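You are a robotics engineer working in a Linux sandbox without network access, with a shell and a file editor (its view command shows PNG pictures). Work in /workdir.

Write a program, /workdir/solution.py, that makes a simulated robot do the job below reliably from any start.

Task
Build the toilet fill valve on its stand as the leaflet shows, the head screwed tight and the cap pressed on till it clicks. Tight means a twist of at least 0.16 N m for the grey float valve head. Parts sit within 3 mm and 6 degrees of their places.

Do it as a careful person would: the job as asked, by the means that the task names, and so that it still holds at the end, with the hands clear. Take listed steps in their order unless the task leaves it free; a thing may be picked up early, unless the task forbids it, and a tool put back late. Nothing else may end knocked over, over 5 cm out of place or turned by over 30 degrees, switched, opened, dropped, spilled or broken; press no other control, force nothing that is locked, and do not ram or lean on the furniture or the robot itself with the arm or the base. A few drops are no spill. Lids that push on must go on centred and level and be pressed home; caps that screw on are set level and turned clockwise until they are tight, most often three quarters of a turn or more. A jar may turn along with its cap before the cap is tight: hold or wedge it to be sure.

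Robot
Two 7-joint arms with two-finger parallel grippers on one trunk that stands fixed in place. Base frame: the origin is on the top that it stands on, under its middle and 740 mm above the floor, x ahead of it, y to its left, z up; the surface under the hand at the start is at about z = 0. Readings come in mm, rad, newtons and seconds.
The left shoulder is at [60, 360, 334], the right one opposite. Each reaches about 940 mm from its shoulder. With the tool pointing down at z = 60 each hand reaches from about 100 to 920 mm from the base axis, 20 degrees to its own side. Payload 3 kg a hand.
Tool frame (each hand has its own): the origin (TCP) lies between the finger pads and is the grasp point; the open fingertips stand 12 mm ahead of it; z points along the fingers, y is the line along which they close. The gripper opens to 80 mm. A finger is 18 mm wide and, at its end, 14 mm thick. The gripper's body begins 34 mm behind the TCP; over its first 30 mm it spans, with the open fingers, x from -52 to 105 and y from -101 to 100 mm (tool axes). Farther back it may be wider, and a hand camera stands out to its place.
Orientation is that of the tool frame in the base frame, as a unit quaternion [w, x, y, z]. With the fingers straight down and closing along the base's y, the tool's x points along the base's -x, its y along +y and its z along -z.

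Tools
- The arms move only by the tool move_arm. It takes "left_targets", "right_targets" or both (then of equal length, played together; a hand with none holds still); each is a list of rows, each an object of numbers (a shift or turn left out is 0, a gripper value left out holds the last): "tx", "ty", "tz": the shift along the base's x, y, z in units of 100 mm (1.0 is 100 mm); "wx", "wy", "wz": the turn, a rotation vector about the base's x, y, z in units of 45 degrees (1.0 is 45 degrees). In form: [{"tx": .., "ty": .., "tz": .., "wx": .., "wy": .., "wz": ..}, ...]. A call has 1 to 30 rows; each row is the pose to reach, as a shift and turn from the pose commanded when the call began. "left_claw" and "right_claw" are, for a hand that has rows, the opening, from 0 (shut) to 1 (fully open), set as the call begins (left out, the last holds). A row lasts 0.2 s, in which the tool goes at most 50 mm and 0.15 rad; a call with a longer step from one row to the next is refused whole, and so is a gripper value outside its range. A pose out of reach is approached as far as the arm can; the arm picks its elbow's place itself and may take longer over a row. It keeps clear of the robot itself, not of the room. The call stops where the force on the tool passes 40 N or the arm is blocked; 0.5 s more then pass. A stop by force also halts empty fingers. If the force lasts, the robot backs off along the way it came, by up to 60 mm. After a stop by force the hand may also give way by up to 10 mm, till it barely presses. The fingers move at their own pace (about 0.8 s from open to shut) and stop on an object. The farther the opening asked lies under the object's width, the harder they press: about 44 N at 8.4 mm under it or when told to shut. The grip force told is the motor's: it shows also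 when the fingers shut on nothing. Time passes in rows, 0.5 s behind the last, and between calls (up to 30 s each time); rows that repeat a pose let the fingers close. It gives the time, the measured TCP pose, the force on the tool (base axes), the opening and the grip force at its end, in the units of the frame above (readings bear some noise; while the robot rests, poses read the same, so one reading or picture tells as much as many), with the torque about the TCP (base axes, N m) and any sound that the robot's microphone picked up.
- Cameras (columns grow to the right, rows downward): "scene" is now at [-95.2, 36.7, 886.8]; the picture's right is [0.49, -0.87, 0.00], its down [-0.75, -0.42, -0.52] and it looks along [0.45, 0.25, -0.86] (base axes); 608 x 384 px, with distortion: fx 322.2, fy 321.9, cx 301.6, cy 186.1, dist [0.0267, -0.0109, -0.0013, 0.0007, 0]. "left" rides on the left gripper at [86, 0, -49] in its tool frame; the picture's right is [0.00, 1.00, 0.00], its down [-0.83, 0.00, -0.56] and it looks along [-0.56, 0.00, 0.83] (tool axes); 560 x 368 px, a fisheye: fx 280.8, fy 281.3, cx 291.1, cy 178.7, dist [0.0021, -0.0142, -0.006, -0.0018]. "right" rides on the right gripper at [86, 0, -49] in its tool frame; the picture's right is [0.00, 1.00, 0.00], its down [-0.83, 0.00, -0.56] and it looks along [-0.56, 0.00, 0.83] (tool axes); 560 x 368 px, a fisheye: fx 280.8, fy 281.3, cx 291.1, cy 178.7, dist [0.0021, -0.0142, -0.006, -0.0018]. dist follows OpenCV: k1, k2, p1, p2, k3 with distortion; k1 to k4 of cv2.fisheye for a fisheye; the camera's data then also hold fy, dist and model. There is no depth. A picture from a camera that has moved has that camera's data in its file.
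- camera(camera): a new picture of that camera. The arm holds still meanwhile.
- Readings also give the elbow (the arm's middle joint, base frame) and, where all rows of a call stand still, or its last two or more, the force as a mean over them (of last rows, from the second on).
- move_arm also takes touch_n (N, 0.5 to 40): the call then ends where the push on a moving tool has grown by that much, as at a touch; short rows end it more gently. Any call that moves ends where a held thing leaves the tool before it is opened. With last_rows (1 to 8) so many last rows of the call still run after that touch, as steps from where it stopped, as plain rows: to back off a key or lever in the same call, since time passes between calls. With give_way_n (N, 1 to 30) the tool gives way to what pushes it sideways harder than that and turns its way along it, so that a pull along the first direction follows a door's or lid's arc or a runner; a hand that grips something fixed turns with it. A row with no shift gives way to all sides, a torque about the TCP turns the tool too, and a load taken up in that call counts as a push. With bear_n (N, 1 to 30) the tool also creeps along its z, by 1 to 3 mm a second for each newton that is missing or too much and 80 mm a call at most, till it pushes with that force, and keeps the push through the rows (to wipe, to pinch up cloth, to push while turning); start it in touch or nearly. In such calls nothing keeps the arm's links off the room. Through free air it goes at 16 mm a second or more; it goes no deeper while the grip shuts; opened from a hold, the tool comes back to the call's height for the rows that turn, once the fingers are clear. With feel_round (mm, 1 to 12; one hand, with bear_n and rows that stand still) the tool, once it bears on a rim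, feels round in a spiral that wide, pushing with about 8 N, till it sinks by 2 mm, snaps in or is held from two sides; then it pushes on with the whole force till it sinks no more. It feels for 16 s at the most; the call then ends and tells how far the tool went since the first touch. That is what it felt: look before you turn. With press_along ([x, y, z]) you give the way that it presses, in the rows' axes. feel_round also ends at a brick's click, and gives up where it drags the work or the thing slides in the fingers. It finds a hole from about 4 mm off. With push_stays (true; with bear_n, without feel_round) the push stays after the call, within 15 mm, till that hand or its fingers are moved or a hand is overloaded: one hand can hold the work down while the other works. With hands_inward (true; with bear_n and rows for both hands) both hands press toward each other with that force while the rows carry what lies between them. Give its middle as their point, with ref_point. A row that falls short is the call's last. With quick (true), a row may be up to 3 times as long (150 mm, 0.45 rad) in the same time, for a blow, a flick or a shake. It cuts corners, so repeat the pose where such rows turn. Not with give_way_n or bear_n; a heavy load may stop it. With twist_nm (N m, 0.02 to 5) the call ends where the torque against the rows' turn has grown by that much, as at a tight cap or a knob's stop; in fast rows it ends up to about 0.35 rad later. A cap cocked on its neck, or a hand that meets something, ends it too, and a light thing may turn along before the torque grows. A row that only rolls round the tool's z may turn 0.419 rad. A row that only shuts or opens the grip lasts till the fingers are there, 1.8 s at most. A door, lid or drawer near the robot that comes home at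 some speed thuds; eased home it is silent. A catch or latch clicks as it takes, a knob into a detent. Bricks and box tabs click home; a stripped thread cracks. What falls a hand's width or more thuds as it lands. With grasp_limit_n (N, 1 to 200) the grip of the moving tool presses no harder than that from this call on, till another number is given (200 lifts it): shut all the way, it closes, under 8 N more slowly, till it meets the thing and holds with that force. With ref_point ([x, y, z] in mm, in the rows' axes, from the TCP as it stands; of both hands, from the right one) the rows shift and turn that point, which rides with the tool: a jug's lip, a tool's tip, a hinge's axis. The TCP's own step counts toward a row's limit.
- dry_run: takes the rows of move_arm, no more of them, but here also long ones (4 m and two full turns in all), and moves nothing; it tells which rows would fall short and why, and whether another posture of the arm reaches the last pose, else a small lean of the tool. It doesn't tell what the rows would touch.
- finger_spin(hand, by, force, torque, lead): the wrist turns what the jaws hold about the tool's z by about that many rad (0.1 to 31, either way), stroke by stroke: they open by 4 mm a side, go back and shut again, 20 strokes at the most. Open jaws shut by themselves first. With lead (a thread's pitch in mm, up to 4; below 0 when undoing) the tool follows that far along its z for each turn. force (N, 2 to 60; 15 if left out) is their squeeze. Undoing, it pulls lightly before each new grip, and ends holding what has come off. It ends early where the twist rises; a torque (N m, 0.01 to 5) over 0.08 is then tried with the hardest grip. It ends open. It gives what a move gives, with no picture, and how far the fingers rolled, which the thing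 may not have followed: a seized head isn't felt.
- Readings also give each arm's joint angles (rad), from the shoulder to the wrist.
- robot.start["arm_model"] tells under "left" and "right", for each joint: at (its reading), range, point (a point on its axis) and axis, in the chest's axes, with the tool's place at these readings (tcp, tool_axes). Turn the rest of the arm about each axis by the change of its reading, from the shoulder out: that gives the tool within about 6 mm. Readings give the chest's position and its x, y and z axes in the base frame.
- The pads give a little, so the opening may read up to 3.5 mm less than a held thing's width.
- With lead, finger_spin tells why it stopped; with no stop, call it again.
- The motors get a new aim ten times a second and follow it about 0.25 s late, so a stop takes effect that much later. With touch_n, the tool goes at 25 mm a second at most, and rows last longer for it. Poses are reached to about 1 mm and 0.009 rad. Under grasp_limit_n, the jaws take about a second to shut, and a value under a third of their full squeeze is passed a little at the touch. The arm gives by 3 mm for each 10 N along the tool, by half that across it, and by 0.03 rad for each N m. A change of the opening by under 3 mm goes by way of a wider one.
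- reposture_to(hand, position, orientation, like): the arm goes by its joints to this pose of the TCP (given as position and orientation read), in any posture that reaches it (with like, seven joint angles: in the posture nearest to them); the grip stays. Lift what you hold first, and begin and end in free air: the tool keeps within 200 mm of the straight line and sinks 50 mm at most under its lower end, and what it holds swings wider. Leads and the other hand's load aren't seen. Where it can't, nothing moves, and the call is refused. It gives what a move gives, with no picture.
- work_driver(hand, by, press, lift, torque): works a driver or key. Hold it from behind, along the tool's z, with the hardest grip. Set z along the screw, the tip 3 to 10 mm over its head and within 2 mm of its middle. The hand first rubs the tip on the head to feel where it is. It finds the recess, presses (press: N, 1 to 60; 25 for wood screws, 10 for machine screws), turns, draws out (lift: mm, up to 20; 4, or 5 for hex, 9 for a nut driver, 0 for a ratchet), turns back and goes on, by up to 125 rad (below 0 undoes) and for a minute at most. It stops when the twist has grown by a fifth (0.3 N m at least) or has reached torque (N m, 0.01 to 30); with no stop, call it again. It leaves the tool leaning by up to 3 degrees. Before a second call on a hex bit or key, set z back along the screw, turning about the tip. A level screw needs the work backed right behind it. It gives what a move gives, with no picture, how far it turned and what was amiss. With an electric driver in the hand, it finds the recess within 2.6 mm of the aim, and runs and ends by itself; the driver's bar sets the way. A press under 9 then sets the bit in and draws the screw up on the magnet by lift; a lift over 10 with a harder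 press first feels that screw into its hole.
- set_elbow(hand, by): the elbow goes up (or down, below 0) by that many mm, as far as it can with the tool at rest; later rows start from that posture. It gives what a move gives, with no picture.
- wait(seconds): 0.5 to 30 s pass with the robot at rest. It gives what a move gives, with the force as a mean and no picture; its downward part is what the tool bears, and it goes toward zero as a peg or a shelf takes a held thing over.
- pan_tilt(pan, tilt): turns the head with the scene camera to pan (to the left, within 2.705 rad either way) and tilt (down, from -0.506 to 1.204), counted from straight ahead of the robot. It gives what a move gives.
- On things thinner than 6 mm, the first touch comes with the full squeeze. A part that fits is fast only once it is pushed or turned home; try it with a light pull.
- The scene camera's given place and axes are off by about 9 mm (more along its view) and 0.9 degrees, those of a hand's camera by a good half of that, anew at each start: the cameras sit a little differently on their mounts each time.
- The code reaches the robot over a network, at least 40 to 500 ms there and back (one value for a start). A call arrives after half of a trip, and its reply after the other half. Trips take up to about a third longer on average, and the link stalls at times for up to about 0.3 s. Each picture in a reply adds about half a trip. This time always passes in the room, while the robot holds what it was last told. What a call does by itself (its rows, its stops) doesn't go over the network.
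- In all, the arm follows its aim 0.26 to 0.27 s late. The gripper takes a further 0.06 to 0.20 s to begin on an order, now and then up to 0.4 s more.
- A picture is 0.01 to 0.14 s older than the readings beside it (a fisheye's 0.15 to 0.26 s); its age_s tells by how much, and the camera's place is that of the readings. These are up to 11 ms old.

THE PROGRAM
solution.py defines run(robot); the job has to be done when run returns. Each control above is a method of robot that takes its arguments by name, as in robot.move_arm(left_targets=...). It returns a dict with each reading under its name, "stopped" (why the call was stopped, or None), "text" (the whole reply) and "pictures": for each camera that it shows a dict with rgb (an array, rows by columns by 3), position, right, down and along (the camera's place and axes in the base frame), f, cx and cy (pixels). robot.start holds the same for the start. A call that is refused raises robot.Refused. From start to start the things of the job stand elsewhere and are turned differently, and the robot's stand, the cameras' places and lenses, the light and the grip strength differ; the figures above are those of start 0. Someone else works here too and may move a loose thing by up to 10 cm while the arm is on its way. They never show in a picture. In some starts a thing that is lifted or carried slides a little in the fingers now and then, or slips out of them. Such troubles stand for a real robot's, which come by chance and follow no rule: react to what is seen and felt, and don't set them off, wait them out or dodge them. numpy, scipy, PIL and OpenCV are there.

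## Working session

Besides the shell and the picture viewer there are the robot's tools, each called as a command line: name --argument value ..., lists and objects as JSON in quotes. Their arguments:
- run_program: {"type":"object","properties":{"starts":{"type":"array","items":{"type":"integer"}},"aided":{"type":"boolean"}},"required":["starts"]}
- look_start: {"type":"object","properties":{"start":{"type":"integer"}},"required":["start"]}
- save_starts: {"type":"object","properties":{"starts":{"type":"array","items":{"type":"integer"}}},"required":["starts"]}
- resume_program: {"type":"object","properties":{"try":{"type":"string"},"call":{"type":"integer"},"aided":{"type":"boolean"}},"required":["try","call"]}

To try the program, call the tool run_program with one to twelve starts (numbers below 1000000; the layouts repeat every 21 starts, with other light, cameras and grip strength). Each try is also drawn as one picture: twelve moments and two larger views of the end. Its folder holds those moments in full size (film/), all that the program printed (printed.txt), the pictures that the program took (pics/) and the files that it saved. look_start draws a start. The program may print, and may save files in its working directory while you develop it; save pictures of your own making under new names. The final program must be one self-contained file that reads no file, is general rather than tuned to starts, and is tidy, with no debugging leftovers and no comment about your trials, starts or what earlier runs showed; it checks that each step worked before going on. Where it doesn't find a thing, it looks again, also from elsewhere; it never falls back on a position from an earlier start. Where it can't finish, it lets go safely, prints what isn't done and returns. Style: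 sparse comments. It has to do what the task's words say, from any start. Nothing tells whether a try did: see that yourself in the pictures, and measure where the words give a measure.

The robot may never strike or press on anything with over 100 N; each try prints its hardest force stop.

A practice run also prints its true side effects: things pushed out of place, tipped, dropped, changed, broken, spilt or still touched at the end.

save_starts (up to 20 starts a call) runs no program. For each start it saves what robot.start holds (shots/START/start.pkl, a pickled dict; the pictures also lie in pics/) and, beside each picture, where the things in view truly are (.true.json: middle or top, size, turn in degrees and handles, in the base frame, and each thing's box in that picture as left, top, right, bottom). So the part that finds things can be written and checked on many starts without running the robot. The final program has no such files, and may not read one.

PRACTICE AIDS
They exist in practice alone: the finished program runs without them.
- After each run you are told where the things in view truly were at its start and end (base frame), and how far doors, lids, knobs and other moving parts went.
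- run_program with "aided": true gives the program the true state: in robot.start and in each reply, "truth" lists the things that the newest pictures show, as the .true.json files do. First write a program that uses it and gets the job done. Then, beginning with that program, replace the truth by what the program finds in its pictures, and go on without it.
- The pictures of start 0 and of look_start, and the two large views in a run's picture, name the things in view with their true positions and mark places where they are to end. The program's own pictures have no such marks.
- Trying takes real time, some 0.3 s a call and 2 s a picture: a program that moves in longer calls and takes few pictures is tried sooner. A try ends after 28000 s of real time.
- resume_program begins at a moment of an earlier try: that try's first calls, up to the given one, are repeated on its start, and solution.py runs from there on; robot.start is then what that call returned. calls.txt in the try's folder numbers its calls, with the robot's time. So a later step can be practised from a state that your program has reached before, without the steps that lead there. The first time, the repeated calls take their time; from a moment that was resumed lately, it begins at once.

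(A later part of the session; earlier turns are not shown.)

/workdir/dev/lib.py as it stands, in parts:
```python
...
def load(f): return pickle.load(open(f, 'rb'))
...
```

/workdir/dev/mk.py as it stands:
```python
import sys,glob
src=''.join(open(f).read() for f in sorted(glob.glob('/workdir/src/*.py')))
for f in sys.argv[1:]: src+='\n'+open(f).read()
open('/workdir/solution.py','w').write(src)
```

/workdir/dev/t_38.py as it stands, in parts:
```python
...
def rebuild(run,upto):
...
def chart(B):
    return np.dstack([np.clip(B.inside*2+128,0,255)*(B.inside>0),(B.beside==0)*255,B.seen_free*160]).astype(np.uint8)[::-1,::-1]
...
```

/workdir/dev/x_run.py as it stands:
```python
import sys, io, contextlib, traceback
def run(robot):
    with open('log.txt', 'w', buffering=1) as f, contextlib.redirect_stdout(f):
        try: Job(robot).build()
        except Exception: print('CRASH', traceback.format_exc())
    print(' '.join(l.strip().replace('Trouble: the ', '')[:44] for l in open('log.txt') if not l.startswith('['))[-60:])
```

run_program --starts '[20,47,48,49,50,51,52,53,54,55,56,57]'

```text
start 20: the program ran to its end; ended at 415 s after 284 calls; force stops 0; side effects: none; picture: runs/034_start20/film.png
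truly, at the start (base frame, mm): yellow lock ring middle [214.0, 293.0, 7.0], turned -88.0 degrees; black float middle [367.0, 334.0, 22.0], turned -101.0 degrees; red diaphragm middle [267.0, 289.0, 10.0], turned -70.0 degrees; grey float valve head middle [386.0, 431.0, 19.0], turned -93.0 degrees; teal top cap middle [205.0, 498.0, 14.0], turned -90.0 degrees; mixer lever middle [249.0, -137.0, 128.0], turned -35.0 degrees; chrome dome middle [268.0, -110.0, 100.0], turned -35.0 degrees; mixer leaflet middle [547.0, -240.0, 133.0], turned -90.0 degrees; fill valve leaflet middle [557.0, 335.0, 133.0], turned -82.0 degrees
truly, at the end (base frame, mm): yellow lock ring middle [288.0, 180.0, 47.0], turned -79.0 degrees; black float middle [288.0, 180.0, 76.0], turned -120.0 degrees; grey float valve head middle [288.0, 180.0, 130.0], turned -129.0 degrees; teal top cap middle [288.0, 180.0, 155.0], turned -158.0 degrees; mixer lever middle [249.0, -137.0, 128.0], turned -35.0 degrees; chrome dome middle [268.0, -110.0, 100.0], turned -35.0 degrees; mixer leaflet middle [547.0, -240.0, 133.0], turned -90.0 degrees; new cartridge middle [357.0, -246.0, 33.0], turned -35.0 degrees; scrap tray middle [318.0, -365.0, 13.0], turned -90.0 degrees
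The fill valve is built.

start 47: the program ran to its end; ended at 442 s after 294 calls; force stops 0; side effects: none; picture: runs/034_start47/film.png
truly, at the start (base frame, mm): yellow lock ring middle [201.0, 288.0, 7.0], turned -118.0 degrees; black float middle [390.0, 279.0, 22.0], turned -107.0 degrees; red diaphragm middle [368.0, 356.0, 10.0], turned -63.0 degrees; grey float valve head middle [389.0, 418.0, 19.0], turned -91.0 degrees; teal top cap middle [338.0, 491.0, 14.0], turned -113.0 degrees; fill valve leaflet middle [551.0, 315.0, 133.0], turned -94.0 degrees; mixer lever middle [249.0, -137.0, 128.0], turned -35.0 degrees; chrome dome middle [268.0, -110.0, 100.0], turned -35.0 degrees; mixer leaflet middle [547.0, -240.0, 133.0], turned -90.0 degrees; new cartridge middle [357.0, -246.0, 33.0], turned -35.0 degrees
truly, at the end (base frame, mm): yellow lock ring middle [288.0, 180.0, 47.0], turned -146.0 degrees; black float middle [289.0, 180.0, 76.0], turned -116.0 degrees; grey float valve head middle [288.0, 180.0, 130.0], turned -125.0 degrees; teal top cap middle [288.0, 180.0, 155.0], turned -160.0 degrees; mixer lever middle [249.0, -137.0, 128.0], turned -35.0 degrees; chrome dome middle [268.0, -110.0, 100.0], turned -35.0 degrees; mixer leaflet middle [547.0, -240.0, 133.0], turned -90.0 degrees; new cartridge middle [357.0, -246.0, 33.0], turned -35.0 degrees; scrap tray middle [318.0, -365.0, 13.0], turned -90.0 degrees
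The fill valve is built.

start 48: the program ran to its end; ended at 516 s after 318 calls; force stops 0; side effects: none; picture: runs/034_start48/film.png
truly, at the start (base frame, mm): yellow lock ring middle [302.0, 289.0, 7.0], turned -64.0 degrees; black float middle [386.0, 320.0, 22.0], turned -102.0 degrees; red diaphragm middle [192.0, 304.0, 10.0], turned -112.0 degrees; grey float valve head middle [398.0, 403.0, 19.0], turned -90.0 degrees; teal top cap middle [324.0, 483.0, 14.0], turned -110.0 degrees; fill valve leaflet middle [547.0, 383.0, 133.0], turned -86.0 degrees; mixer lever middle [249.0, -137.0, 128.0], turned -35.0 degrees; chrome dome middle [268.0, -110.0, 100.0], turned -35.0 degrees; mixer leaflet middle [547.0, -240.0, 133.0], turned -90.0 degrees
truly, at the end (base frame, mm): yellow lock ring middle [288.0, 180.0, 47.0], turned -125.0 degrees; black float middle [288.0, 181.0, 76.0], turned -113.0 degrees; grey float valve head middle [288.0, 180.0, 130.0], turned -120.0 degrees; teal top cap middle [288.0, 180.0, 155.0], turned -158.0 degrees; mixer lever middle [249.0, -137.0, 128.0], turned -35.0 degrees; chrome dome middle [268.0, -110.0, 100.0], turned -35.0 degrees; mixer leaflet middle [547.0, -240.0, 133.0], turned -90.0 degrees; new cartridge middle [357.0, -246.0, 33.0], turned -35.0 degrees; scrap tray middle [318.0, -365.0, 13.0], turned -90.0 degrees; fill valve leaflet middle [547.0, 383.0, 133.0], turned -86.0 degrees
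Trouble: the float is no longer where it was seen.
The fill valve is built.

start 49: the program ran to its end; ended at 423 s after 272 calls; force stops 0; side effects: none; picture: runs/034_start49/film.png
truly, at the start (base frame, mm): yellow lock ring middle [191.0, 287.0, 7.0], turned -106.0 degrees; black float middle [400.0, 218.0, 22.0], turned -82.0 degrees; red diaphragm middle [388.0, 291.0, 10.0], turned -79.0 degrees; grey float valve head middle [403.0, 360.0, 19.0], turned -72.0 degrees; teal top cap middle [233.0, 428.0, 14.0], turned -81.0 degrees; fill valve leaflet middle [557.0, 278.0, 133.0], turned -89.0 degrees; mixer lever middle [249.0, -137.0, 128.0], turned -35.0 degrees; chrome dome middle [268.0, -110.0, 100.0], turned -35.0 degrees; mixer leaflet middle [547.0, -240.0, 133.0], turned -90.0 degrees
truly, at the end (base frame, mm): yellow lock ring middle [288.0, 180.0, 47.0], turned -149.0 degrees; black float middle [288.0, 180.0, 76.0], turned -82.0 degrees; grey float valve head middle [288.0, 180.0, 130.0], turned -95.0 degrees; teal top cap middle [288.0, 180.0, 155.0], turned -125.0 degrees; mixer lever middle [249.0, -137.0, 128.0], turned -35.0 degrees; chrome dome middle [268.0, -110.0, 100.0], turned -35.0 degrees; mixer leaflet middle [547.0, -240.0, 133.0], turned -90.0 degrees; new cartridge middle [357.0, -246.0, 33.0], turned -35.0 degrees; scrap tray middle [318.0, -365.0, 13.0], turned -90.0 degrees
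The fill valve is built.

start 50: the program ran to its end; ended at 460 s after 317 calls; force stops 0; side effects: none; picture: runs/034_start50/film.png
truly, at the start (base frame, mm): yellow lock ring middle [302.0, 297.0, 7.0], turned -57.0 degrees; black float middle [393.0, 220.0, 22.0], turned -92.0 degrees; red diaphragm middle [250.0, 359.0, 10.0], turned -91.0 degrees; grey float valve head middle [380.0, 384.0, 19.0], turned -72.0 degrees; teal top cap middle [378.0, 509.0, 14.0], turned -107.0 degrees; fill valve leaflet middle [559.0, 379.0, 133.0], turned -85.0 degrees; mixer lever middle [249.0, -137.0, 128.0], turned -35.0 degrees; chrome dome middle [268.0, -110.0, 100.0], turned -35.0 degrees
truly, at the end (base frame, mm): yellow lock ring middle [288.0, 180.0, 47.0], turned -95.0 degrees; black float middle [288.0, 180.0, 76.0], turned -67.0 degrees; grey float valve head middle [288.0, 180.0, 130.0], turned -99.0 degrees; teal top cap middle [288.0, 180.0, 155.0], turned -158.0 degrees; mixer lever middle [249.0, -137.0, 128.0], turned -35.0 degrees; chrome dome middle [268.0, -110.0, 100.0], turned -35.0 degrees; mixer leaflet middle [547.0, -240.0, 133.0], turned -90.0 degrees; new cartridge middle [357.0, -246.0, 33.0], turned -35.0 degrees; scrap tray middle [318.0, -365.0, 13.0], turned -90.0 degrees; fill valve leaflet middle [559.0, 379.0, 133.0], turned -85.0 degrees
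Trouble: the float is no longer where it was seen.
The fill valve is built.

start 51: the program ran to its end; ended at 637 s after 337 calls; force stops 0; side effects: none; picture: runs/034_start51/film.png
truly, at the start (base frame, mm): yellow lock ring middle [403.0, 206.0, 7.0], turned -71.0 degrees; black float middle [371.0, 283.0, 22.0], turned -69.0 degrees; red diaphragm middle [184.0, 255.0, 10.0], turned -123.0 degrees; grey float valve head middle [406.0, 392.0, 19.0], turned -85.0 degrees; teal top cap middle [398.0, 504.0, 14.0], turned -75.0 degrees; fill valve leaflet middle [561.0, 285.0, 133.0], turned -86.0 degrees; mixer lever middle [249.0, -137.0, 128.0], turned -35.0 degrees; chrome dome middle [268.0, -110.0, 100.0], turned -35.0 degrees; mixer leaflet middle [547.0, -240.0, 133.0], turned -90.0 degrees
truly, at the end (base frame, mm): yellow lock ring middle [288.0, 180.0, 47.0], turned -69.0 degrees; black float middle [289.0, 180.0, 76.0], turned -93.0 degrees; grey float valve head middle [288.0, 180.0, 130.0], turned -113.0 degrees; teal top cap middle [288.0, 180.0, 155.0], turned -121.0 degrees; mixer lever middle [249.0, -137.0, 128.0], turned -35.0 degrees; chrome dome middle [268.0, -110.0, 100.0], turned -35.0 degrees; mixer leaflet middle [547.0, -240.0, 133.0], turned -90.0 degrees; new cartridge middle [357.0, -246.0, 33.0], turned -35.0 degrees; scrap tray middle [318.0, -365.0, 13.0], turned -90.0 degrees
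The fill valve is built.

start 52: the program ran to its end; ended at 505 s after 337 calls; force stops 0; side effects: none; picture: runs/034_start52/film.png
truly, at the start (base frame, mm): yellow lock ring middle [226.0, 291.0, 7.0], turned -117.0 degrees; black float middle [389.0, 243.0, 22.0], turned -57.0 degrees; red diaphragm middle [227.0, 366.0, 10.0], turned -58.0 degrees; grey float valve head middle [398.0, 362.0, 19.0], turned -57.0 degrees; teal top cap middle [299.0, 450.0, 14.0], turned -82.0 degrees; mixer leaflet middle [547.0, -240.0, 133.0], turned -90.0 degrees; fill valve leaflet middle [558.0, 350.0, 133.0], turned -91.0 degrees; mixer lever middle [249.0, -137.0, 128.0], turned -35.0 degrees; chrome dome middle [268.0, -110.0, 100.0], turned -35.0 degrees; new cartridge middle [357.0, -246.0, 33.0], turned -35.0 degrees
truly, at the end (base frame, mm): yellow lock ring middle [288.0, 180.0, 47.0], turned -54.0 degrees; black float middle [289.0, 180.0, 76.0], turned -61.0 degrees; grey float valve head middle [288.0, 180.0, 130.0], turned -66.0 degrees; teal top cap middle [288.0, 180.0, 155.0], turned -127.0 degrees; mixer lever middle [249.0, -137.0, 128.0], turned -35.0 degrees; chrome dome middle [268.0, -110.0, 100.0], turned -35.0 degrees; mixer leaflet middle [547.0, -240.0, 133.0], turned -90.0 degrees; new cartridge middle [357.0, -246.0, 33.0], turned -35.0 degrees; scrap tray middle [318.0, -365.0, 13.0], turned -90.0 degrees
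Trouble: the left arm stopped on its way (stopped in row 1 (left hand): the arm was blocked (arm near the robot's body); the commanded pose is now the measured one).
Trouble: the diaphragm is out of reach.
The fill valve is built.

start 53: the program ran to its end; ended at 548 s after 326 calls; force stops 0; side effects: none; picture: runs/034_start53/film.png
truly, at the start (base frame, mm): yellow lock ring middle [300.0, 288.0, 7.0], turned -62.0 degrees; black float middle [427.0, 333.0, 22.0], turned -108.0 degrees; red diaphragm middle [227.0, 320.0, 10.0], turned -81.0 degrees; grey float valve head middle [427.0, 437.0, 19.0], turned -72.0 degrees; teal top cap middle [239.0, 510.0, 14.0], turned -87.0 degrees; mixer leaflet middle [547.0, -240.0, 133.0], turned -90.0 degrees; fill valve leaflet middle [582.0, 344.0, 133.0], turned -90.0 degrees
truly, at the end (base frame, mm): yellow lock ring middle [288.0, 180.0, 47.0], turned -38.0 degrees; black float middle [287.0, 180.0, 76.0], turned -119.0 degrees; grey float valve head middle [288.0, 180.0, 130.0], turned -107.0 degrees; teal top cap middle [288.0, 180.0, 155.0], turned -150.0 degrees; mixer lever middle [249.0, -137.0, 128.0], turned -35.0 degrees; chrome dome middle [268.0, -110.0, 100.0], turned -35.0 degrees; mixer leaflet middle [547.0, -240.0, 133.0], turned -90.0 degrees; new cartridge middle [357.0, -246.0, 33.0], turned -35.0 degrees; scrap tray middle [318.0, -365.0, 13.0], turned -90.0 degrees
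Trouble: the float is no longer where it was seen.
The fill valve is built.

start 54: the program ran to its end; ended at 521 s after 278 calls; force stops 0; side effects: none; picture: runs/034_start54/film.png
truly, at the start (base frame, mm): yellow lock ring middle [199.0, 221.0, 7.0], turned -117.0 degrees; black float middle [396.0, 253.0, 22.0], turned -125.0 degrees; red diaphragm middle [279.0, 298.0, 10.0], turned -96.0 degrees; grey float valve head middle [385.0, 415.0, 19.0], turned -79.0 degrees; teal top cap middle [236.0, 508.0, 14.0], turned -71.0 degrees; mixer lever middle [249.0, -137.0, 128.0], turned -35.0 degrees; chrome dome middle [268.0, -110.0, 100.0], turned -35.0 degrees; mixer leaflet middle [547.0, -240.0, 133.0], turned -90.0 degrees; fill valve leaflet middle [562.0, 301.0, 133.0], turned -86.0 degrees; new cartridge middle [357.0, -246.0, 33.0], turned -35.0 degrees
truly, at the end (base frame, mm): yellow lock ring middle [288.0, 180.0, 47.0], turned -96.0 degrees; black float middle [288.0, 180.0, 76.0], turned -128.0 degrees; grey float valve head middle [288.0, 180.0, 130.0], turned -112.0 degrees; teal top cap middle [288.0, 180.0, 155.0], turned -134.0 degrees; mixer lever middle [249.0, -137.0, 128.0], turned -35.0 degrees; chrome dome middle [268.0, -110.0, 100.0], turned -35.0 degrees; mixer leaflet middle [547.0, -240.0, 133.0], turned -90.0 degrees; new cartridge middle [357.0, -246.0, 33.0], turned -35.0 degrees; scrap tray middle [318.0, -365.0, 13.0], turned -90.0 degrees
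The fill valve is built.

start 55: the program ran to its end; ended at 405 s after 278 calls; force stops 0; side effects: none; picture: runs/034_start55/film.png
truly, at the start (base frame, mm): yellow lock ring middle [371.0, 252.0, 7.0], turned -87.0 degrees; black float middle [377.0, 336.0, 22.0], turned -93.0 degrees; red diaphragm middle [308.0, 382.0, 10.0], turned -120.0 degrees; grey float valve head middle [380.0, 455.0, 19.0], turned -91.0 degrees; teal top cap middle [231.0, 359.0, 14.0], turned -76.0 degrees; fill valve leaflet middle [541.0, 336.0, 133.0], turned -92.0 degrees; mixer leaflet middle [547.0, -240.0, 133.0], turned -90.0 degrees; mixer lever middle [249.0, -137.0, 128.0], turned -35.0 degrees; chrome dome middle [268.0, -110.0, 100.0], turned -35.0 degrees
truly, at the end (base frame, mm): yellow lock ring middle [288.0, 180.0, 47.0], turned -76.0 degrees; black float middle [288.0, 180.0, 76.0], turned -113.0 degrees; grey float valve head middle [288.0, 180.0, 130.0], turned -130.0 degrees; teal top cap middle [288.0, 180.0, 155.0], turned -99.0 degrees; mixer lever middle [249.0, -137.0, 128.0], turned -35.0 degrees; chrome dome middle [268.0, -110.0, 100.0], turned -35.0 degrees; mixer leaflet middle [547.0, -240.0, 133.0], turned -90.0 degrees; new cartridge middle [357.0, -246.0, 33.0], turned -35.0 degrees; scrap tray middle [318.0, -365.0, 13.0], turned -90.0 degrees
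The fill valve is built.

start 56: the program ran to its end; ended at 464 s after 281 calls; force stops 1, the hardest at 40 N; side effects: none; picture: runs/034_start56/film.png
truly, at the start (base frame, mm): yellow lock ring middle [175.0, 280.0, 7.0], turned -109.0 degrees; black float middle [385.0, 295.0, 22.0], turned -71.0 degrees; red diaphragm middle [394.0, 362.0, 10.0], turned -85.0 degrees; grey float valve head middle [390.0, 436.0, 19.0], turned -99.0 degrees; teal top cap middle [297.0, 492.0, 14.0], turned -101.0 degrees; fill valve leaflet middle [547.0, 360.0, 133.0], turned -90.0 degrees; mixer leaflet middle [547.0, -240.0, 133.0], turned -90.0 degrees; mixer lever middle [249.0, -137.0, 128.0], turned -35.0 degrees; chrome dome middle [268.0, -110.0, 100.0], turned -35.0 degrees
truly, at the end (base frame, mm): yellow lock ring middle [288.0, 180.0, 47.0], turned -146.0 degrees; black float middle [288.0, 180.0, 76.0], turned -113.0 degrees; grey float valve head middle [288.0, 180.0, 130.0], turned -136.0 degrees; teal top cap middle [288.0, 180.0, 155.0], turned -154.0 degrees; mixer lever middle [249.0, -137.0, 128.0], turned -35.0 degrees; chrome dome middle [268.0, -110.0, 100.0], turned -35.0 degrees; mixer leaflet middle [547.0, -240.0, 133.0], turned -90.0 degrees; new cartridge middle [357.0, -246.0, 33.0], turned -35.0 degrees; scrap tray middle [318.0, -365.0, 13.0], turned -90.0 degrees
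The fill valve is built.

start 57: the program ran to its end; ended at 412 s after 283 calls; force stops 0; side effects: none; picture: runs/034_start57/film.png
truly, at the start (base frame, mm): yellow lock ring middle [253.0, 296.0, 7.0], turned -88.0 degrees; black float middle [374.0, 298.0, 22.0], turned -90.0 degrees; red diaphragm middle [312.0, 280.0, 10.0], turned -84.0 degrees; grey float valve head middle [366.0, 381.0, 19.0], turned -69.0 degrees; teal top cap middle [217.0, 379.0, 14.0], turned -120.0 degrees; fill valve leaflet middle [535.0, 391.0, 133.0], turned -93.0 degrees; mixer lever middle [249.0, -137.0, 128.0], turned -35.0 degrees; chrome dome middle [268.0, -110.0, 100.0], turned -35.0 degrees; mixer leaflet middle [547.0, -240.0, 133.0], turned -90.0 degrees
truly, at the end (base frame, mm): yellow lock ring middle [288.0, 180.0, 47.0], turned -124.0 degrees; black float middle [288.0, 180.0, 76.0], turned -87.0 degrees; grey float valve head middle [288.0, 180.0, 130.0], turned -96.0 degrees; teal top cap middle [288.0, 180.0, 155.0], turned -151.0 degrees; mixer lever middle [249.0, -137.0, 128.0], turned -35.0 degrees; chrome dome middle [268.0, -110.0, 100.0], turned -35.0 degrees; mixer leaflet middle [547.0, -240.0, 133.0], turned -90.0 degrees; new cartridge middle [357.0, -246.0, 33.0], turned -35.0 degrees; scrap tray middle [318.0, -365.0, 13.0], turned -90.0 degrees; fill valve leaflet middle [535.0, 391.0, 133.0], turned -93.0 degrees
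The fill valve is built.
```

```bash
cd /workdir; ls runs/034_start56; head -5 runs/034_start56/calls.txt | cut -c1-300; grep -n -i "stop\|force" runs/034_start56/calls.txt | cut -c1-260 | head -20; echo; grep -n -i -B6 -A12 "blocked" runs/034_start52/calls.txt | cut -c1-220
```

```text
calls.txt
film
film.png
pics
printed.txt
solution.py
1 1.0 s move_arm
2 1.3 s dry_run
3 4.2 s move_arm
4 6.2 s move_arm
5 6.4 s camera
```

```bash
cd /workdir && python3 dev/mk.py dev/dbg.py dev/x_run.py
```

```text
(no output)
```

run_program --starts '[56,52]' --aided true

```text
start 56: the program ran to its end; ended at 460 s after 285 calls; force stops 0; side effects: none; picture: runs/035_start56/film.png
truly, at the start (base frame, mm): yellow lock ring middle [175.0, 280.0, 7.0], turned -109.0 degrees; black float middle [385.0, 295.0, 22.0], turned -71.0 degrees; red diaphragm middle [394.0, 362.0, 10.0], turned -85.0 degrees; grey float valve head middle [390.0, 436.0, 19.0], turned -99.0 degrees; teal top cap middle [297.0, 492.0, 14.0], turned -101.0 degrees; fill valve leaflet middle [547.0, 360.0, 133.0], turned -90.0 degrees; mixer leaflet middle [547.0, -240.0, 133.0], turned -90.0 degrees; mixer lever middle [249.0, -137.0, 128.0], turned -35.0 degrees; chrome dome middle [268.0, -110.0, 100.0], turned -35.0 degrees
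truly, at the end (base frame, mm): yellow lock ring middle [288.0, 180.0, 47.0], turned -147.0 degrees; black float middle [288.0, 180.0, 76.0], turned -113.0 degrees; grey float valve head middle [288.0, 180.0, 130.0], turned -135.0 degrees; teal top cap middle [288.0, 180.0, 155.0], turned -154.0 degrees; mixer lever middle [249.0, -137.0, 128.0], turned -35.0 degrees; chrome dome middle [268.0, -110.0, 100.0], turned -35.0 degrees; mixer leaflet middle [547.0, -240.0, 133.0], turned -90.0 degrees; new cartridge middle [357.0, -246.0, 33.0], turned -35.0 degrees; scrap tray middle [318.0, -365.0, 13.0], turned -90.0 degrees
The fill valve is built.

start 52: the program ran to its end; ended at 551 s after 366 calls; force stops 1, the hardest at 40 N; side effects: none; picture: runs/035_start52/film.png
truly, at the start (base frame, mm): yellow lock ring middle [226.0, 291.0, 7.0], turned -117.0 degrees; black float middle [389.0, 243.0, 22.0], turned -57.0 degrees; red diaphragm middle [227.0, 366.0, 10.0], turned -58.0 degrees; grey float valve head middle [398.0, 362.0, 19.0], turned -57.0 degrees; teal top cap middle [299.0, 450.0, 14.0], turned -82.0 degrees; mixer leaflet middle [547.0, -240.0, 133.0], turned -90.0 degrees; fill valve leaflet middle [558.0, 350.0, 133.0], turned -91.0 degrees; mixer lever middle [249.0, -137.0, 128.0], turned -35.0 degrees; chrome dome middle [268.0, -110.0, 100.0], turned -35.0 degrees; new cartridge middle [357.0, -246.0, 33.0], turned -35.0 degrees
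truly, at the end (base frame, mm): yellow lock ring middle [288.0, 180.0, 47.0], turned -58.0 degrees; black float middle [288.0, 179.0, 76.0], turned -61.0 degrees; grey float valve head middle [288.0, 180.0, 130.0], turned -65.0 degrees; teal top cap middle [288.0, 180.0, 155.0], turned -126.0 degrees; mixer lever middle [249.0, -137.0, 128.0], turned -35.0 degrees; chrome dome middle [268.0, -110.0, 100.0], turned -35.0 degrees; mixer leaflet middle [547.0, -240.0, 133.0], turned -90.0 degrees; new cartridge middle [357.0, -246.0, 33.0], turned -35.0 degrees; scrap tray middle [318.0, -365.0, 13.0], turned -90.0 degrees
o the lo diaphragm is out of reach. The fill valve is built.
```

```bash
cd /workdir && sed -n '38,80p' runs/035_start52/log.txt | cut -c1-200; cat > dev/stops.py <<'EOF'
import pickle,sys,glob,numpy as np,collections
np.set_printoptions(suppress=True,precision=2,linewidth=200)
def trace(d):
    with open(d+'/trace.pkl','rb') as f:
        while True:
            try: yield pickle.load(f)
            except EOFError: return
if __name__=='__main__':
  for pat in sys.argv[1:]:
    for d in sorted(glob.glob('/workdir/runs/'+pat)):
        for t in trace(d):
            s=t['stopped'] or ''
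            if 'passed its limit' in s or 'blocked' in s: print(d[14:],int(t['t']),t['side'],t['opt'],len(t['rows']),t['tcp'],t['tcp1'],t['q1'],s[:110])
EOF
python3 dev/stops.py '031*' '033*' '035*'; python3 - <<'EOF'
a=[l.split() for l in open('/workdir/runs/034_start56/calls.txt')]; b=[l.split() for l in open('/workdir/runs/035_start56/calls.txt')]
def d(a): return [(int(x[0]),x[3][:3],round(float(x[1])-float(p[1]),1)) for p,x in zip(a,a[1:])]
import difflib
A,B=d(a),d(b)
for op in difflib.SequenceMatcher(None,[(x[1],round(x[2])) for x in A],[(x[1],round(x[2])) for x in B],autojunk=False).get_opcodes():
    if op[0]!='equal' and (op[2]-op[1]!=op[4]-op[3] or max(abs(x[2]-y[2]) for x,y in zip(A[op[1]:op[2]],B[op[3]:op[4]]))>0.9): print(A[op[1]:op[2]],B[op[3]:op[4]],b[op[3]][1])
EOF
```

```text
[185s p23] touched [ -0.08   0.06 122.3 ] [ 0.2  0.2 -0.5] True
[190s p23] felt [ -0.38   0.06 117.2 ] [-1.4 -0.2 -0.1]
[190s p23] set on [ -0.38   0.06 117.2 ] [-1.4 -0.2 -0.1]
[202s p25] inspect valve head [-0.72 -0.11  6.05 -0.49  0.43] 0.5 0.61 [([288.0, 180.0, 136.0], 0)]
[218s p25] stroke [ 288.1   180.    138.3  -118.66   -0.1 ] [-0.5  0.3  0.1] [-0.01  0.01 -0.03] 43.3
[234s p25] stroke [ 288.    179.5   137.5  -118.15    0.33] [-5.5 -1.2  6.1] [-0.01  0.01  0.  ] 42.7
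[250s p25] stroke [ 287.9   180.    138.2  -118.15   -0.04] [-1.  -1.5  1.2] [ 0.04  0.01 -0.05] 43.6
[265s p25] stroke [ 288.1   180.2   137.8  -118.25    0.  ] [-0.4 -0.6  0.7] [-0.02  0.02  0.02] 43.2
[279s p25] stroke [ 288.    179.7   137.9  -118.15   -0.43] [-5.1 -1.6  2.4] [-0.03  0.03  0.07] 42.9
[295s p25] stroke [ 287.9   180.1   138.2  -118.15    0.06] [-1.2  0.4  4.1] [0.   0.06 0.01] 43.0
[314s p25] twist [288.1  179.4  138.6  -62.93   0.11] [-1.5  0.1 -0.7] -0.03
[318s p25] twist [288.   179.4  138.6  -69.64   0.18] [ 0.  -0.5  0.3] 0.17
[322s p25] twist [288.   179.4  138.6  -73.42   0.14] [0.3 0.  0.8] 0.21
[326s p25] twist [288.   179.4  138.5  -76.35   0.2 ] [-0.4  0.2  0.2] 0.21
[330s p25] twist [288.   179.4  138.5  -79.29   0.18] [-1.4  0.1  0.6] 0.46
[330s p25] stroke [288.   179.4  138.5  -79.29   0.18] [-1.4  0.1  0.6] [-0.01  0.07  0.44] 42.7
[341s p27] inspect valve head [-0.35 -0.03 -0.25 -0.42  0.58] 0.51 0.64 [([288.0, 180.0, 130.0], 0)]
[345s p28] survey ('ragm', [227.0, 366.0], 0, 0.82) (' cap', [300.0, 450.0], 0, 0.79)
[373s p32] calibrate right [ 1.02 -1.3   3.75 -0.07 -0.06  0.1 ] [288.47 179.77   0.1 ] 0.71
[388s p32] over left [296.16 448.48  20.14  20.51  -8.  ] 9.69 42.63
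[388s p32] plan left [299.91 449.88  20.14  20.51  -8.  ] 59
[391s p33] near [298.86 450.04] 0 0 0.67 1.0 [([299.0, 450.0, 14.0], 0)]
[399s p33] grip 43.6 [-0.5  0.6 -0.1] [ 0.34 -0.54 -0.14] 0
[399s p34] in hand [-1.46  0.23 -0.55] 0.71 43.6 (array([0.9, 0.6, 0.3]), 0)
[407s p34] over left [332.82 487.36  20.    25.    -7.96] 0 26.27
[407s p34] plan left [336.45 489.06  20.    25.    -7.96] 59
[413s p34] put down [-0.55 -0.26  0.2 ] False
[421s p35] survey ('ragm', [227.0, 366.0], 0, 0.82) (' cap', [337.0, 489.0], 0, 0.77)
Trouble: the diaphragm is out of reach.
[440s p35] recover [345.  639.7 379.3] [ 380.  -250.1  380.3]
[454s p36] survey ('ragm', [228.0, 366.0], 0, 0.81) (' cap', [338.0, 489.0], 0, 0.84)
[459s p36] over left [223.71 365.98  22.45   2.06 -32.  ] 0 74.2
[459s p36] plan left [227.71 366.13  22.45   2.06 -32.  ] 27
[461s p37] near [226.85 366.55] 0 0 0.73 1.0 [([227.0, 366.0, 10.0], 0)]
[468s p37] grip 10.8 [-0.4 -0.3  0.4] [ 0.05  0.65 -1.15] 0
[468s p38] in hand [ 1.06 -2.4  -1.32] 0.82 10.8 (array([ 0.2, -0.2,  0.5]), 1)
[474s p38] over left [288.27 179.81 164.8  -23.29 -31.94] 0 94.12
[475s p39] in hand [ 0.8  -1.76 -1.22] 0.78 10.8 (array([ 0. , -0.2,  0.7]), 1)
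[484s p39] touched [ -0.12   0.11 142.8 ] [0.5 0.5 1. ] True
[484s p39] set on [ -0.12   0.11 142.8 ] [0.5 0.5 1. ]
[497s p41] inspect diaphragm [-0.24  0.34 -0.53  0.42  0.72] 0.54 0.62 [([288.0, 180.0, 153.0], 0)]
[502s p42] survey (' cap', [337.0, 489.0], 0, 0.79)
[506s p42] over left [333.84 487.71  19.    24.98   0.  ] 0 77.1
033_start38 373 left {} 7 [357.5 386.  185.3] [356.5 386.7  60.4] [-1.33 -0.84  2.08  2.9   1.01  0.33  1.21] stopped in row 7 (left hand): the arm was blocked (forearm on something outside); the commanded pose is now th
033_start39 425 left {} 6 [459.3 179.7 185. ] [458.8 178.4  72.3] [-0.16  0.29  0.51  2.58 -0.43  0.34  1.98] stopped in row 6 (left hand): the force on the tool passed its limit at 40 N (the readings are from after the 
035_start52 37 left {'touch_n': 4} 4 [228.7 278.4  39.2] [228.2 279.4  35.9] [ 0.13  0.12  0.44  3.   -0.89  0.62  0.02] stopped in row 3 (left hand): the force on the tool passed its limit at 40 N (the readings are from after the 
[] [(20, 'dry', 0.6)] 35.5
[(21, 'dry', 0.5), (22, 'mov', 1.8), (23, 'dry', 0.2), (24, 'mov', 2.4), (25, 'cam', 0.2), (26, 'mov', 1.3), (27, 'mov', 1.6), (28, 'mov', 1.8), (29, 'mov', 1.8), (30, 'mov', 1.2), (31, 'cam', 0.2), (32, 'mov', 1.3), (33, 'mov', 3.2), (34, 'dry', 0.3), (35, 'mov', 1.9), (36, 'dry', 0.3), (37, 'mov', 0.9), (38, 'cam', 0.3), (39, 'mov', 1.2), (40, 'mov', 2.0), (41, 'mov', 1.0), (42, 'mov', 0.9), (43, 'mov', 3.0), (44, 'mov', 2.2), (45, 'mov', 1.7), (46, 'mov', 1.2), (47, 'mov', 3.2), (48, 'cam', 0.2), (49, 'mov', 5.6), (50, 'cam', 0.2), (51, 'mov', 1.4), (52, 'mov', 4.5), (53, 'set', 1.5), (54, 'cam', 0.3), (55, 'dry', 3.2)] [] 36.6
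[] [(45, 'mov', 2.2), (46, 'mov', 1.7), (47, 'mov', 1.2), (48, 'mov', 3.2), (49, 'cam', 0.2), (50, 'mov', 5.6), (51, 'cam', 0.2), (52, 'mov', 1.4), (53, 'mov', 4.5), (54, 'set', 1.7), (55, 'cam', 0.2), (56, 'dry', 2.4), (57, 'mov', 1.8), (58, 'dry', 0.3), (59, 'mov', 2.0), (60, 'cam', 0.2), (61, 'mov', 1.2), (62, 'mov', 1.8), (63, 'mov', 1.6), (64, 'mov', 1.9), (65, 'mov', 1.1), (66, 'cam', 0.3), (67, 'mov', 1.2), (68, 'mov', 2.8), (69, 'dry', 0.3), (70, 'mov', 2.2), (71, 'dry', 0.2), (72, 'mov', 1.0), (73, 'cam', 0.2), (74, 'mov', 1.3), (75, 'mov', 1.9), (76, 'mov', 1.0), (77, 'mov', 0.9), (78, 'mov', 1.0), (79, 'mov', 1.0), (80, 'mov', 2.9)] 66.3
[(111, 'mov', 1.9), (112, 'mov', 2.2)] [(113, 'mov', 1.0), (114, 'mov', 1.0), (115, 'mov', 0.9), (116, 'mov', 2.6)] 172.3
[] [(135, 'mov', 1.7), (136, 'mov', 1.2), (137, 'mov', 4.0), (138, 'mov', 2.3), (139, 'mov', 5.4), (140, 'mov', 1.0)] 216.3
[] [(151, 'mov', 2.6), (152, 'mov', 5.3), (153, 'mov', 1.0)] 255.4
[] [(155, 'mov', 1.2), (156, 'mov', 3.9), (157, 'mov', 2.6)] 266.2
[(155, 'mov', 1.0), (156, 'mov', 1.9), (157, 'mov', 1.1), (158, 'mov', 4.2), (159, 'mov', 2.2), (160, 'mov', 5.4), (161, 'mov', 0.9), (162, 'mov', 1.0), (163, 'mov', 0.9), (164, 'mov', 1.0), (165, 'mov', 1.9), (166, 'mov', 1.2), (167, 'mov', 3.9), (168, 'mov', 2.2), (169, 'mov', 5.4)] [] 300.2
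[] [(235, 'mov', 1.0), (236, 'mov', 0.9), (237, 'mov', 1.0)] 377.8
[(235, 'mov', 5.9)] [] 383.1
[(252, 'mov', 0.9)] [] 409.9
[(268, 'mov', 2.0)] [(270, 'mov', 0.9), (271, 'mov', 1.0), (272, 'mov', 1.0)] 429.5
```

```bash
cd /workdir && sed -n '1,14p' runs/035_start52/log.txt | cut -c1-250; cd dev; python3 - <<'EOF'
from stops import *
for t in trace('../runs/035_start52'):
    if 25<t['t']<62 or 330<t['t']<356 or 413<t['t']<460: print('%.1f'%t['t'],t['side'][0],t['opt'],len(t['rows']),t['tcp1'],t['q1'],(t['stopped'] or '')[:70])
    if t['stopped'] and 'limit at' in t['stopped']: print(t['text'],t['rows'])
EOF
```

```text
[24s p5] calibrate left [-3.33 -3.28  8.83 -0.21 -0.35 -0.13] [288.2  179.83  -0.23] 0.76
[28s p6] survey ('ring', [227.0, 291.0], 0, 0.53) ('loat', [389.0, 243.0], 0, 0.71) ('ragm', [227.0, 366.0], 0, 0.8) (' cap', [300.0, 450.0], 0, 0.84) ('head', [398.0, 361.0], 0, 0.28)
[34s p6] over left [222.93 292.98  17.95 -82.38 -32.  ] 0 8.63
[34s p6] plan left [226.63 291.45  17.95 -82.38 -32.  ] 43
[36s p7] near [226.69 290.98] 0 0 0.57 0.91 [([226.0, 291.0, 7.0], 0)]
Trouble: the fingers met something on their way to the lock ring.
[39s p7] recover [228.2 279.4  35.9] [ 379.8 -251.1  379.1]
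[56s p8] survey ('ring', [227.0, 291.0], 0, 0.56) ('loat', [389.0, 243.0], 0, 0.69) ('ragm', [228.0, 366.0], 0, 0.81) (' cap', [300.0, 450.0], 0, 0.8) ('head', [398.0, 362.0], 0, 0.32)
[64s p8] over left [223.16 292.84  17.95 -82.39 -32.  ] 0 8.4
[64s p8] plan left [226.86 291.32  17.95 -82.39 -32.  ] 43
[66s p9] near [226.62 290.91] 0 0 0.58 0.93 [([226.0, 291.0, 7.0], 0)]
[73s p9] grip 33.1 [-0.5  0.5  0.1] [ 0.28  0.39 -0.45] 0
[73s p10] in hand [ 0.51 -0.61  0.43] 0.72 33.1 (array([ 0.1,  0.1, -0. ]), 0)
[79s p10] over left [287.88 179.97  97.   -23.29 -32.36] 0 60.05
27.8 l {} 12 [234.5 234.4 184.3] [ 0.4  -0.58  0.54  2.98 -0.04  1.13 -0.61] 
34.1 l {} 6 [230.1 268.1  56.4] [ 0.16  0.    0.51  3.02 -0.65  0.65 -0.14] 
36.4 l {} 1 [228.7 278.4  39.2] [ 0.13  0.1   0.45  3.01 -0.85  0.62 -0.01] 
37.5 l {'touch_n': 4} 4 [228.2 279.4  35.9] [ 0.13  0.12  0.44  3.   -0.89  0.62  0.02] stopped in row 3 (left hand): the force on the tool passed its limit a
time: 38.6
left_position: [228.2, 279.4, 35.9]
left_orientation: [-0.207, 0.635, 0.722, 0.182]
left_wrist_force: [0.0, -0.3, 0.1]
left_wrist_torque: [0.02, -0.03, 0.01]
left_finger_gap: 42.6
left_gripper_force: 0.0
left_joint angles: [0.127, 0.119, 0.442, 3.005, -0.89, 0.616, 0.019]
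left_elbow: [164.5, 309.4, 642.1]
right_position: [380.3, -250.6, 379.0]
right_orientation: [0.0, 0.0, 1.0, 0.0]
right_wrist_force: [0.0, 0.4, -0.8]
right_wrist_torque: [-0.02, -0.02, 0.01]
right_finger_gap: 80.1
right_gripper_force: 0.2
right_joint angles: [0.391, -0.7, -0.052, 2.59, -0.035, 1.25, 0.363]
right_elbow: [-64.6, -417.3, 628.5]
left joints allow a turn about the tool's z of: [0.175, -2.094]
chest position: [-0.1, 0.1, 334.0]
chest axes: [[1.0, 0.0, 0.0], [0.0, 1.0, 0.0], [0.0, 0.0, 1.0]]
head pan, tilt: [0.538, 1.044]
stops so far: 1, the hardest at 40 N
stopped in row 3 (left hand): the force on the tool passed its limit at 40 N (the readings are from after the stop); the commanded pose is now the measured one [{'tx': -0.00416, 'ty': 0.02488, 'tz': -0.04253, 'wx': -0.00101, 'wy': 0.00052, 'wz': 0.00113}, {'tx': -0.00832, 'ty': 0.04976, 'tz': -0.08507, 'wx': -0.00193, 'wy': 0.0004, 'wz': 0.00227}, {'tx': -0.01248, 'ty': 0.07464, 'tz': -0.1276, 'wx': -0.00286, 'wy': 0.00028, 'wz': 0.0034}, {'tx': -0.01664, 'ty': 0.09952, 'tz': -0.17014, 'wx': -0.00378, 'wy': 0.00015, 'wz': 0.00453}]
38.6 l {} 4 [228.3 279.   37.1] [ 0.13  0.11  0.44  3.01 -0.88  0.62  0.01] 
40.2 l {} 9 [232.9 234.9 184.6] [ 0.49 -0.55  0.42  2.98 -0.11  1.14 -0.56] 
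42.6 l {} 4 [234.1 234.7 299.7] [ 0.53 -0.8   0.35  2.81 -0.12  1.53 -0.68] 
44.0 l {} 19 [344.5 640.1 380.6] [-0.44 -0.51 -0.29  2.43 -0.15  1.21  0.14] 
48.7 r {} 4 [ 380.3 -250.6  379. ] [ 0.39 -0.7  -0.05  2.59 -0.04  1.25  0.36] 
50.1 r {} 2 [ 380.3 -250.6  379. ] [ 0.39 -0.7  -0.05  2.59 -0.04  1.25  0.36] 
51.0 r {} 1 [ 380.3 -250.6  379. ] [ 0.39 -0.7  -0.05  2.59 -0.04  1.25  0.36] 
51.9 r {} 1 [ 379.7 -249.7  380.3] [ 0.39 -0.7  -0.05  2.59 -0.04  1.25  0.36] 
52.7 l {} 10 [371.6 349.8 319.2] [-0.02 -0.44  0.05  2.5   0.02  1.5   0.01] 
56.2 l {} 12 [233.8 234.6 184.7] [ 0.52 -0.55  0.39  2.98 -0.13  1.14 -0.55] 
330.2 l {} 4 [288.  179.4 138.5] [ 0.01 -0.48  0.89  3.02  0.74  0.56 -1.21] 
331.8 l {} 2 [286.7 180.1 184.3] [ 0.07 -0.7   0.78  3.01  0.69  0.79 -1.19] 
332.8 l {} 6 [289.8 179.2 185.3] [ 0.17 -0.64  0.65  3.01  0.56  0.74 -1.78] 
334.6 l {} 23 [288.3 180.3 183.7] [-0.21 -0.95  1.11  2.96  1.01  1.04  0.7 ] 
340.2 l {} 2 [287.6 180.5 214.2] [-0.19 -1.04  1.01  2.94  0.93  1.15  0.72] 
341.4 l {} 7 [371.4 349.4 321.8] [-0.6  -0.52  0.56  2.49  0.21  1.55 -0.21] 
344.6 l {} 1 [371.  348.9 321.7] [-0.49 -0.49  0.47  2.49  0.17  1.54 -0.16] 
351.2 l {} 10 [346.  639.7 378.6] [-0.89 -0.49  0.1   2.44  0.04  1.19 -0.03] 
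354.7 r {} 16 [288.1 179.7 319.8] [ 0.72  0.14  0.47  1.94 -0.07  1.07  1.1 ] 
413.4 l {} 4 [335.9 488.8  20.1] [-0.74  0.26  0.2   2.87 -0.36  0.17  0.26] 
415.0 l {} 11 [342.5 490.9 208.9] [-0.81 -0.5   0.41  2.86  0.24  0.9  -0.19] 
417.8 l {} 6 [370.  350.8 319.6] [-0.59 -0.52  0.56  2.5   0.19  1.53 -0.2 ] 
420.6 l {} 1 [370.  351.4 319.6] [-0.47 -0.49  0.45  2.5   0.16  1.53 -0.16] 
428.2 l {} 10 [345.  639.7 379.3] [-0.87 -0.49  0.08  2.44  0.04  1.19 -0.03] 
431.7 r {} 1 [ 380.1 -250.1  380.3] [ 0.16 -0.7   0.14  2.58  0.1   1.26  0.24] 
439.1 r {} 1 [ 380.  -250.1  380.3] [ 0.16 -0.71  0.14  2.59  0.1   1.25  0.24] 
440.0 l {} 4 [344.9 639.7 379.2] [-0.87 -0.49  0.08  2.44  0.04  1.19 -0.03] 
442.2 l {} 2 [344.9 639.7 379.2] [-0.87 -0.49  0.08  2.44  0.04  1.19 -0.03] 
443.2 l {} 1 [344.9 639.7 379.2] [-0.87 -0.49  0.08  2.44  0.04  1.19 -0.03] 
444.0 l {} 1 [344.1 640.7 380.4] [-0.87 -0.49  0.08  2.44  0.04  1.2  -0.03] 
444.9 r {} 4 [ 380.  -250.1  380.3] [ 0.16 -0.71  0.14  2.59  0.1   1.25  0.24] 
446.3 r {} 2 [ 379.9 -250.   380.2] [ 0.16 -0.71  0.15  2.59  0.1   1.25  0.24] 
447.3 r {} 1 [ 380.  -250.1  380.3] [ 0.16 -0.71  0.14  2.59  0.1   1.25  0.24] 
448.1 r {} 1 [ 380.1 -249.9  379.1] [ 0.16 -0.7   0.15  2.58  0.1   1.26  0.24] 
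449.0 l {} 17 [341.2 128.8 329.9] [-0.18 -0.39  0.76  2.33  0.25  1.56 -0.09] 
454.2 l {} 10 [291.5 369.3 208.2] [-0.3  -0.44  0.28  2.82  0.1   1.31 -0.1 ] 
458.8 l {} 8 [251.7 365.9  60.8] [-0.33  0.01  0.29  2.98 -0.01  0.71  0.01] 
```

```bash
cd /workdir/dev && cat > t_52.py <<'EOF'
from t_38 import *
run='035_start52'
ims=[]
for upto in (6,8,35,36):
    job=rebuild(run,upto); B=job.bench; ims.append(chart(B)); print({p.name:B.loose[p].spot for p in B.loose})
im=np.vstack([np.hstack(ims[:2]),np.hstack(ims[2:])])
p=load(f'../runs/{run}/p6.pkl')['pic']['rgb'][...,::-1]
cv2.imwrite('/workdir/pics/m.png',np.hstack([im,np.vstack([p,np.zeros((im.shape[0]-368,560,3),np.uint8)])]))
EOF
python3 t_52.py; grep -h "plan" ../runs/031_start31/log.txt
```

```text
{'lock ring': array([226.6, 291.5]), 'float': array([388.9, 242.9]), 'diaphragm': array([227.4, 366.4]), 'top cap': array([300. , 450.1]), 'valve head': array([398.3, 361.5])}
{'lock ring': array([226.9, 291.3]), 'float': array([389.1, 242.8]), 'diaphragm': array([227.8, 366.4]), 'top cap': array([300.2, 450. ]), 'valve head': array([398.5, 361.6])}
{'diaphragm': array([227.4, 366.4]), 'top cap': array([337.5, 489.1])}
{'diaphragm': array([227.7, 366.1]), 'top cap': array([338.1, 489. ])}
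[36s p6] plan left [226.52 291.27  17.62 -37.42 -24.  ] 49
[89s p12] plan left [388.7  242.98  34.   -19.59   0.  ] 69
[144s p18] plan left [397.99 361.08  26.     0.18   0.  ] 59
[351s p26] plan left [227.31 366.41  22.45   2.19 -32.  ] 27
[411s p32] plan left [299.09 450.07  20.14  20.64  -8.  ] 59
[437s p34] plan left [276.3  516.6   35.   -69.11  12.  ] 80
[451s p35] plan left [276.3  516.6   35.    80.89 -16.  ] 80
[461s p36] plan left [275.89 517.22  20.14  36.05  -8.  ] 59
```

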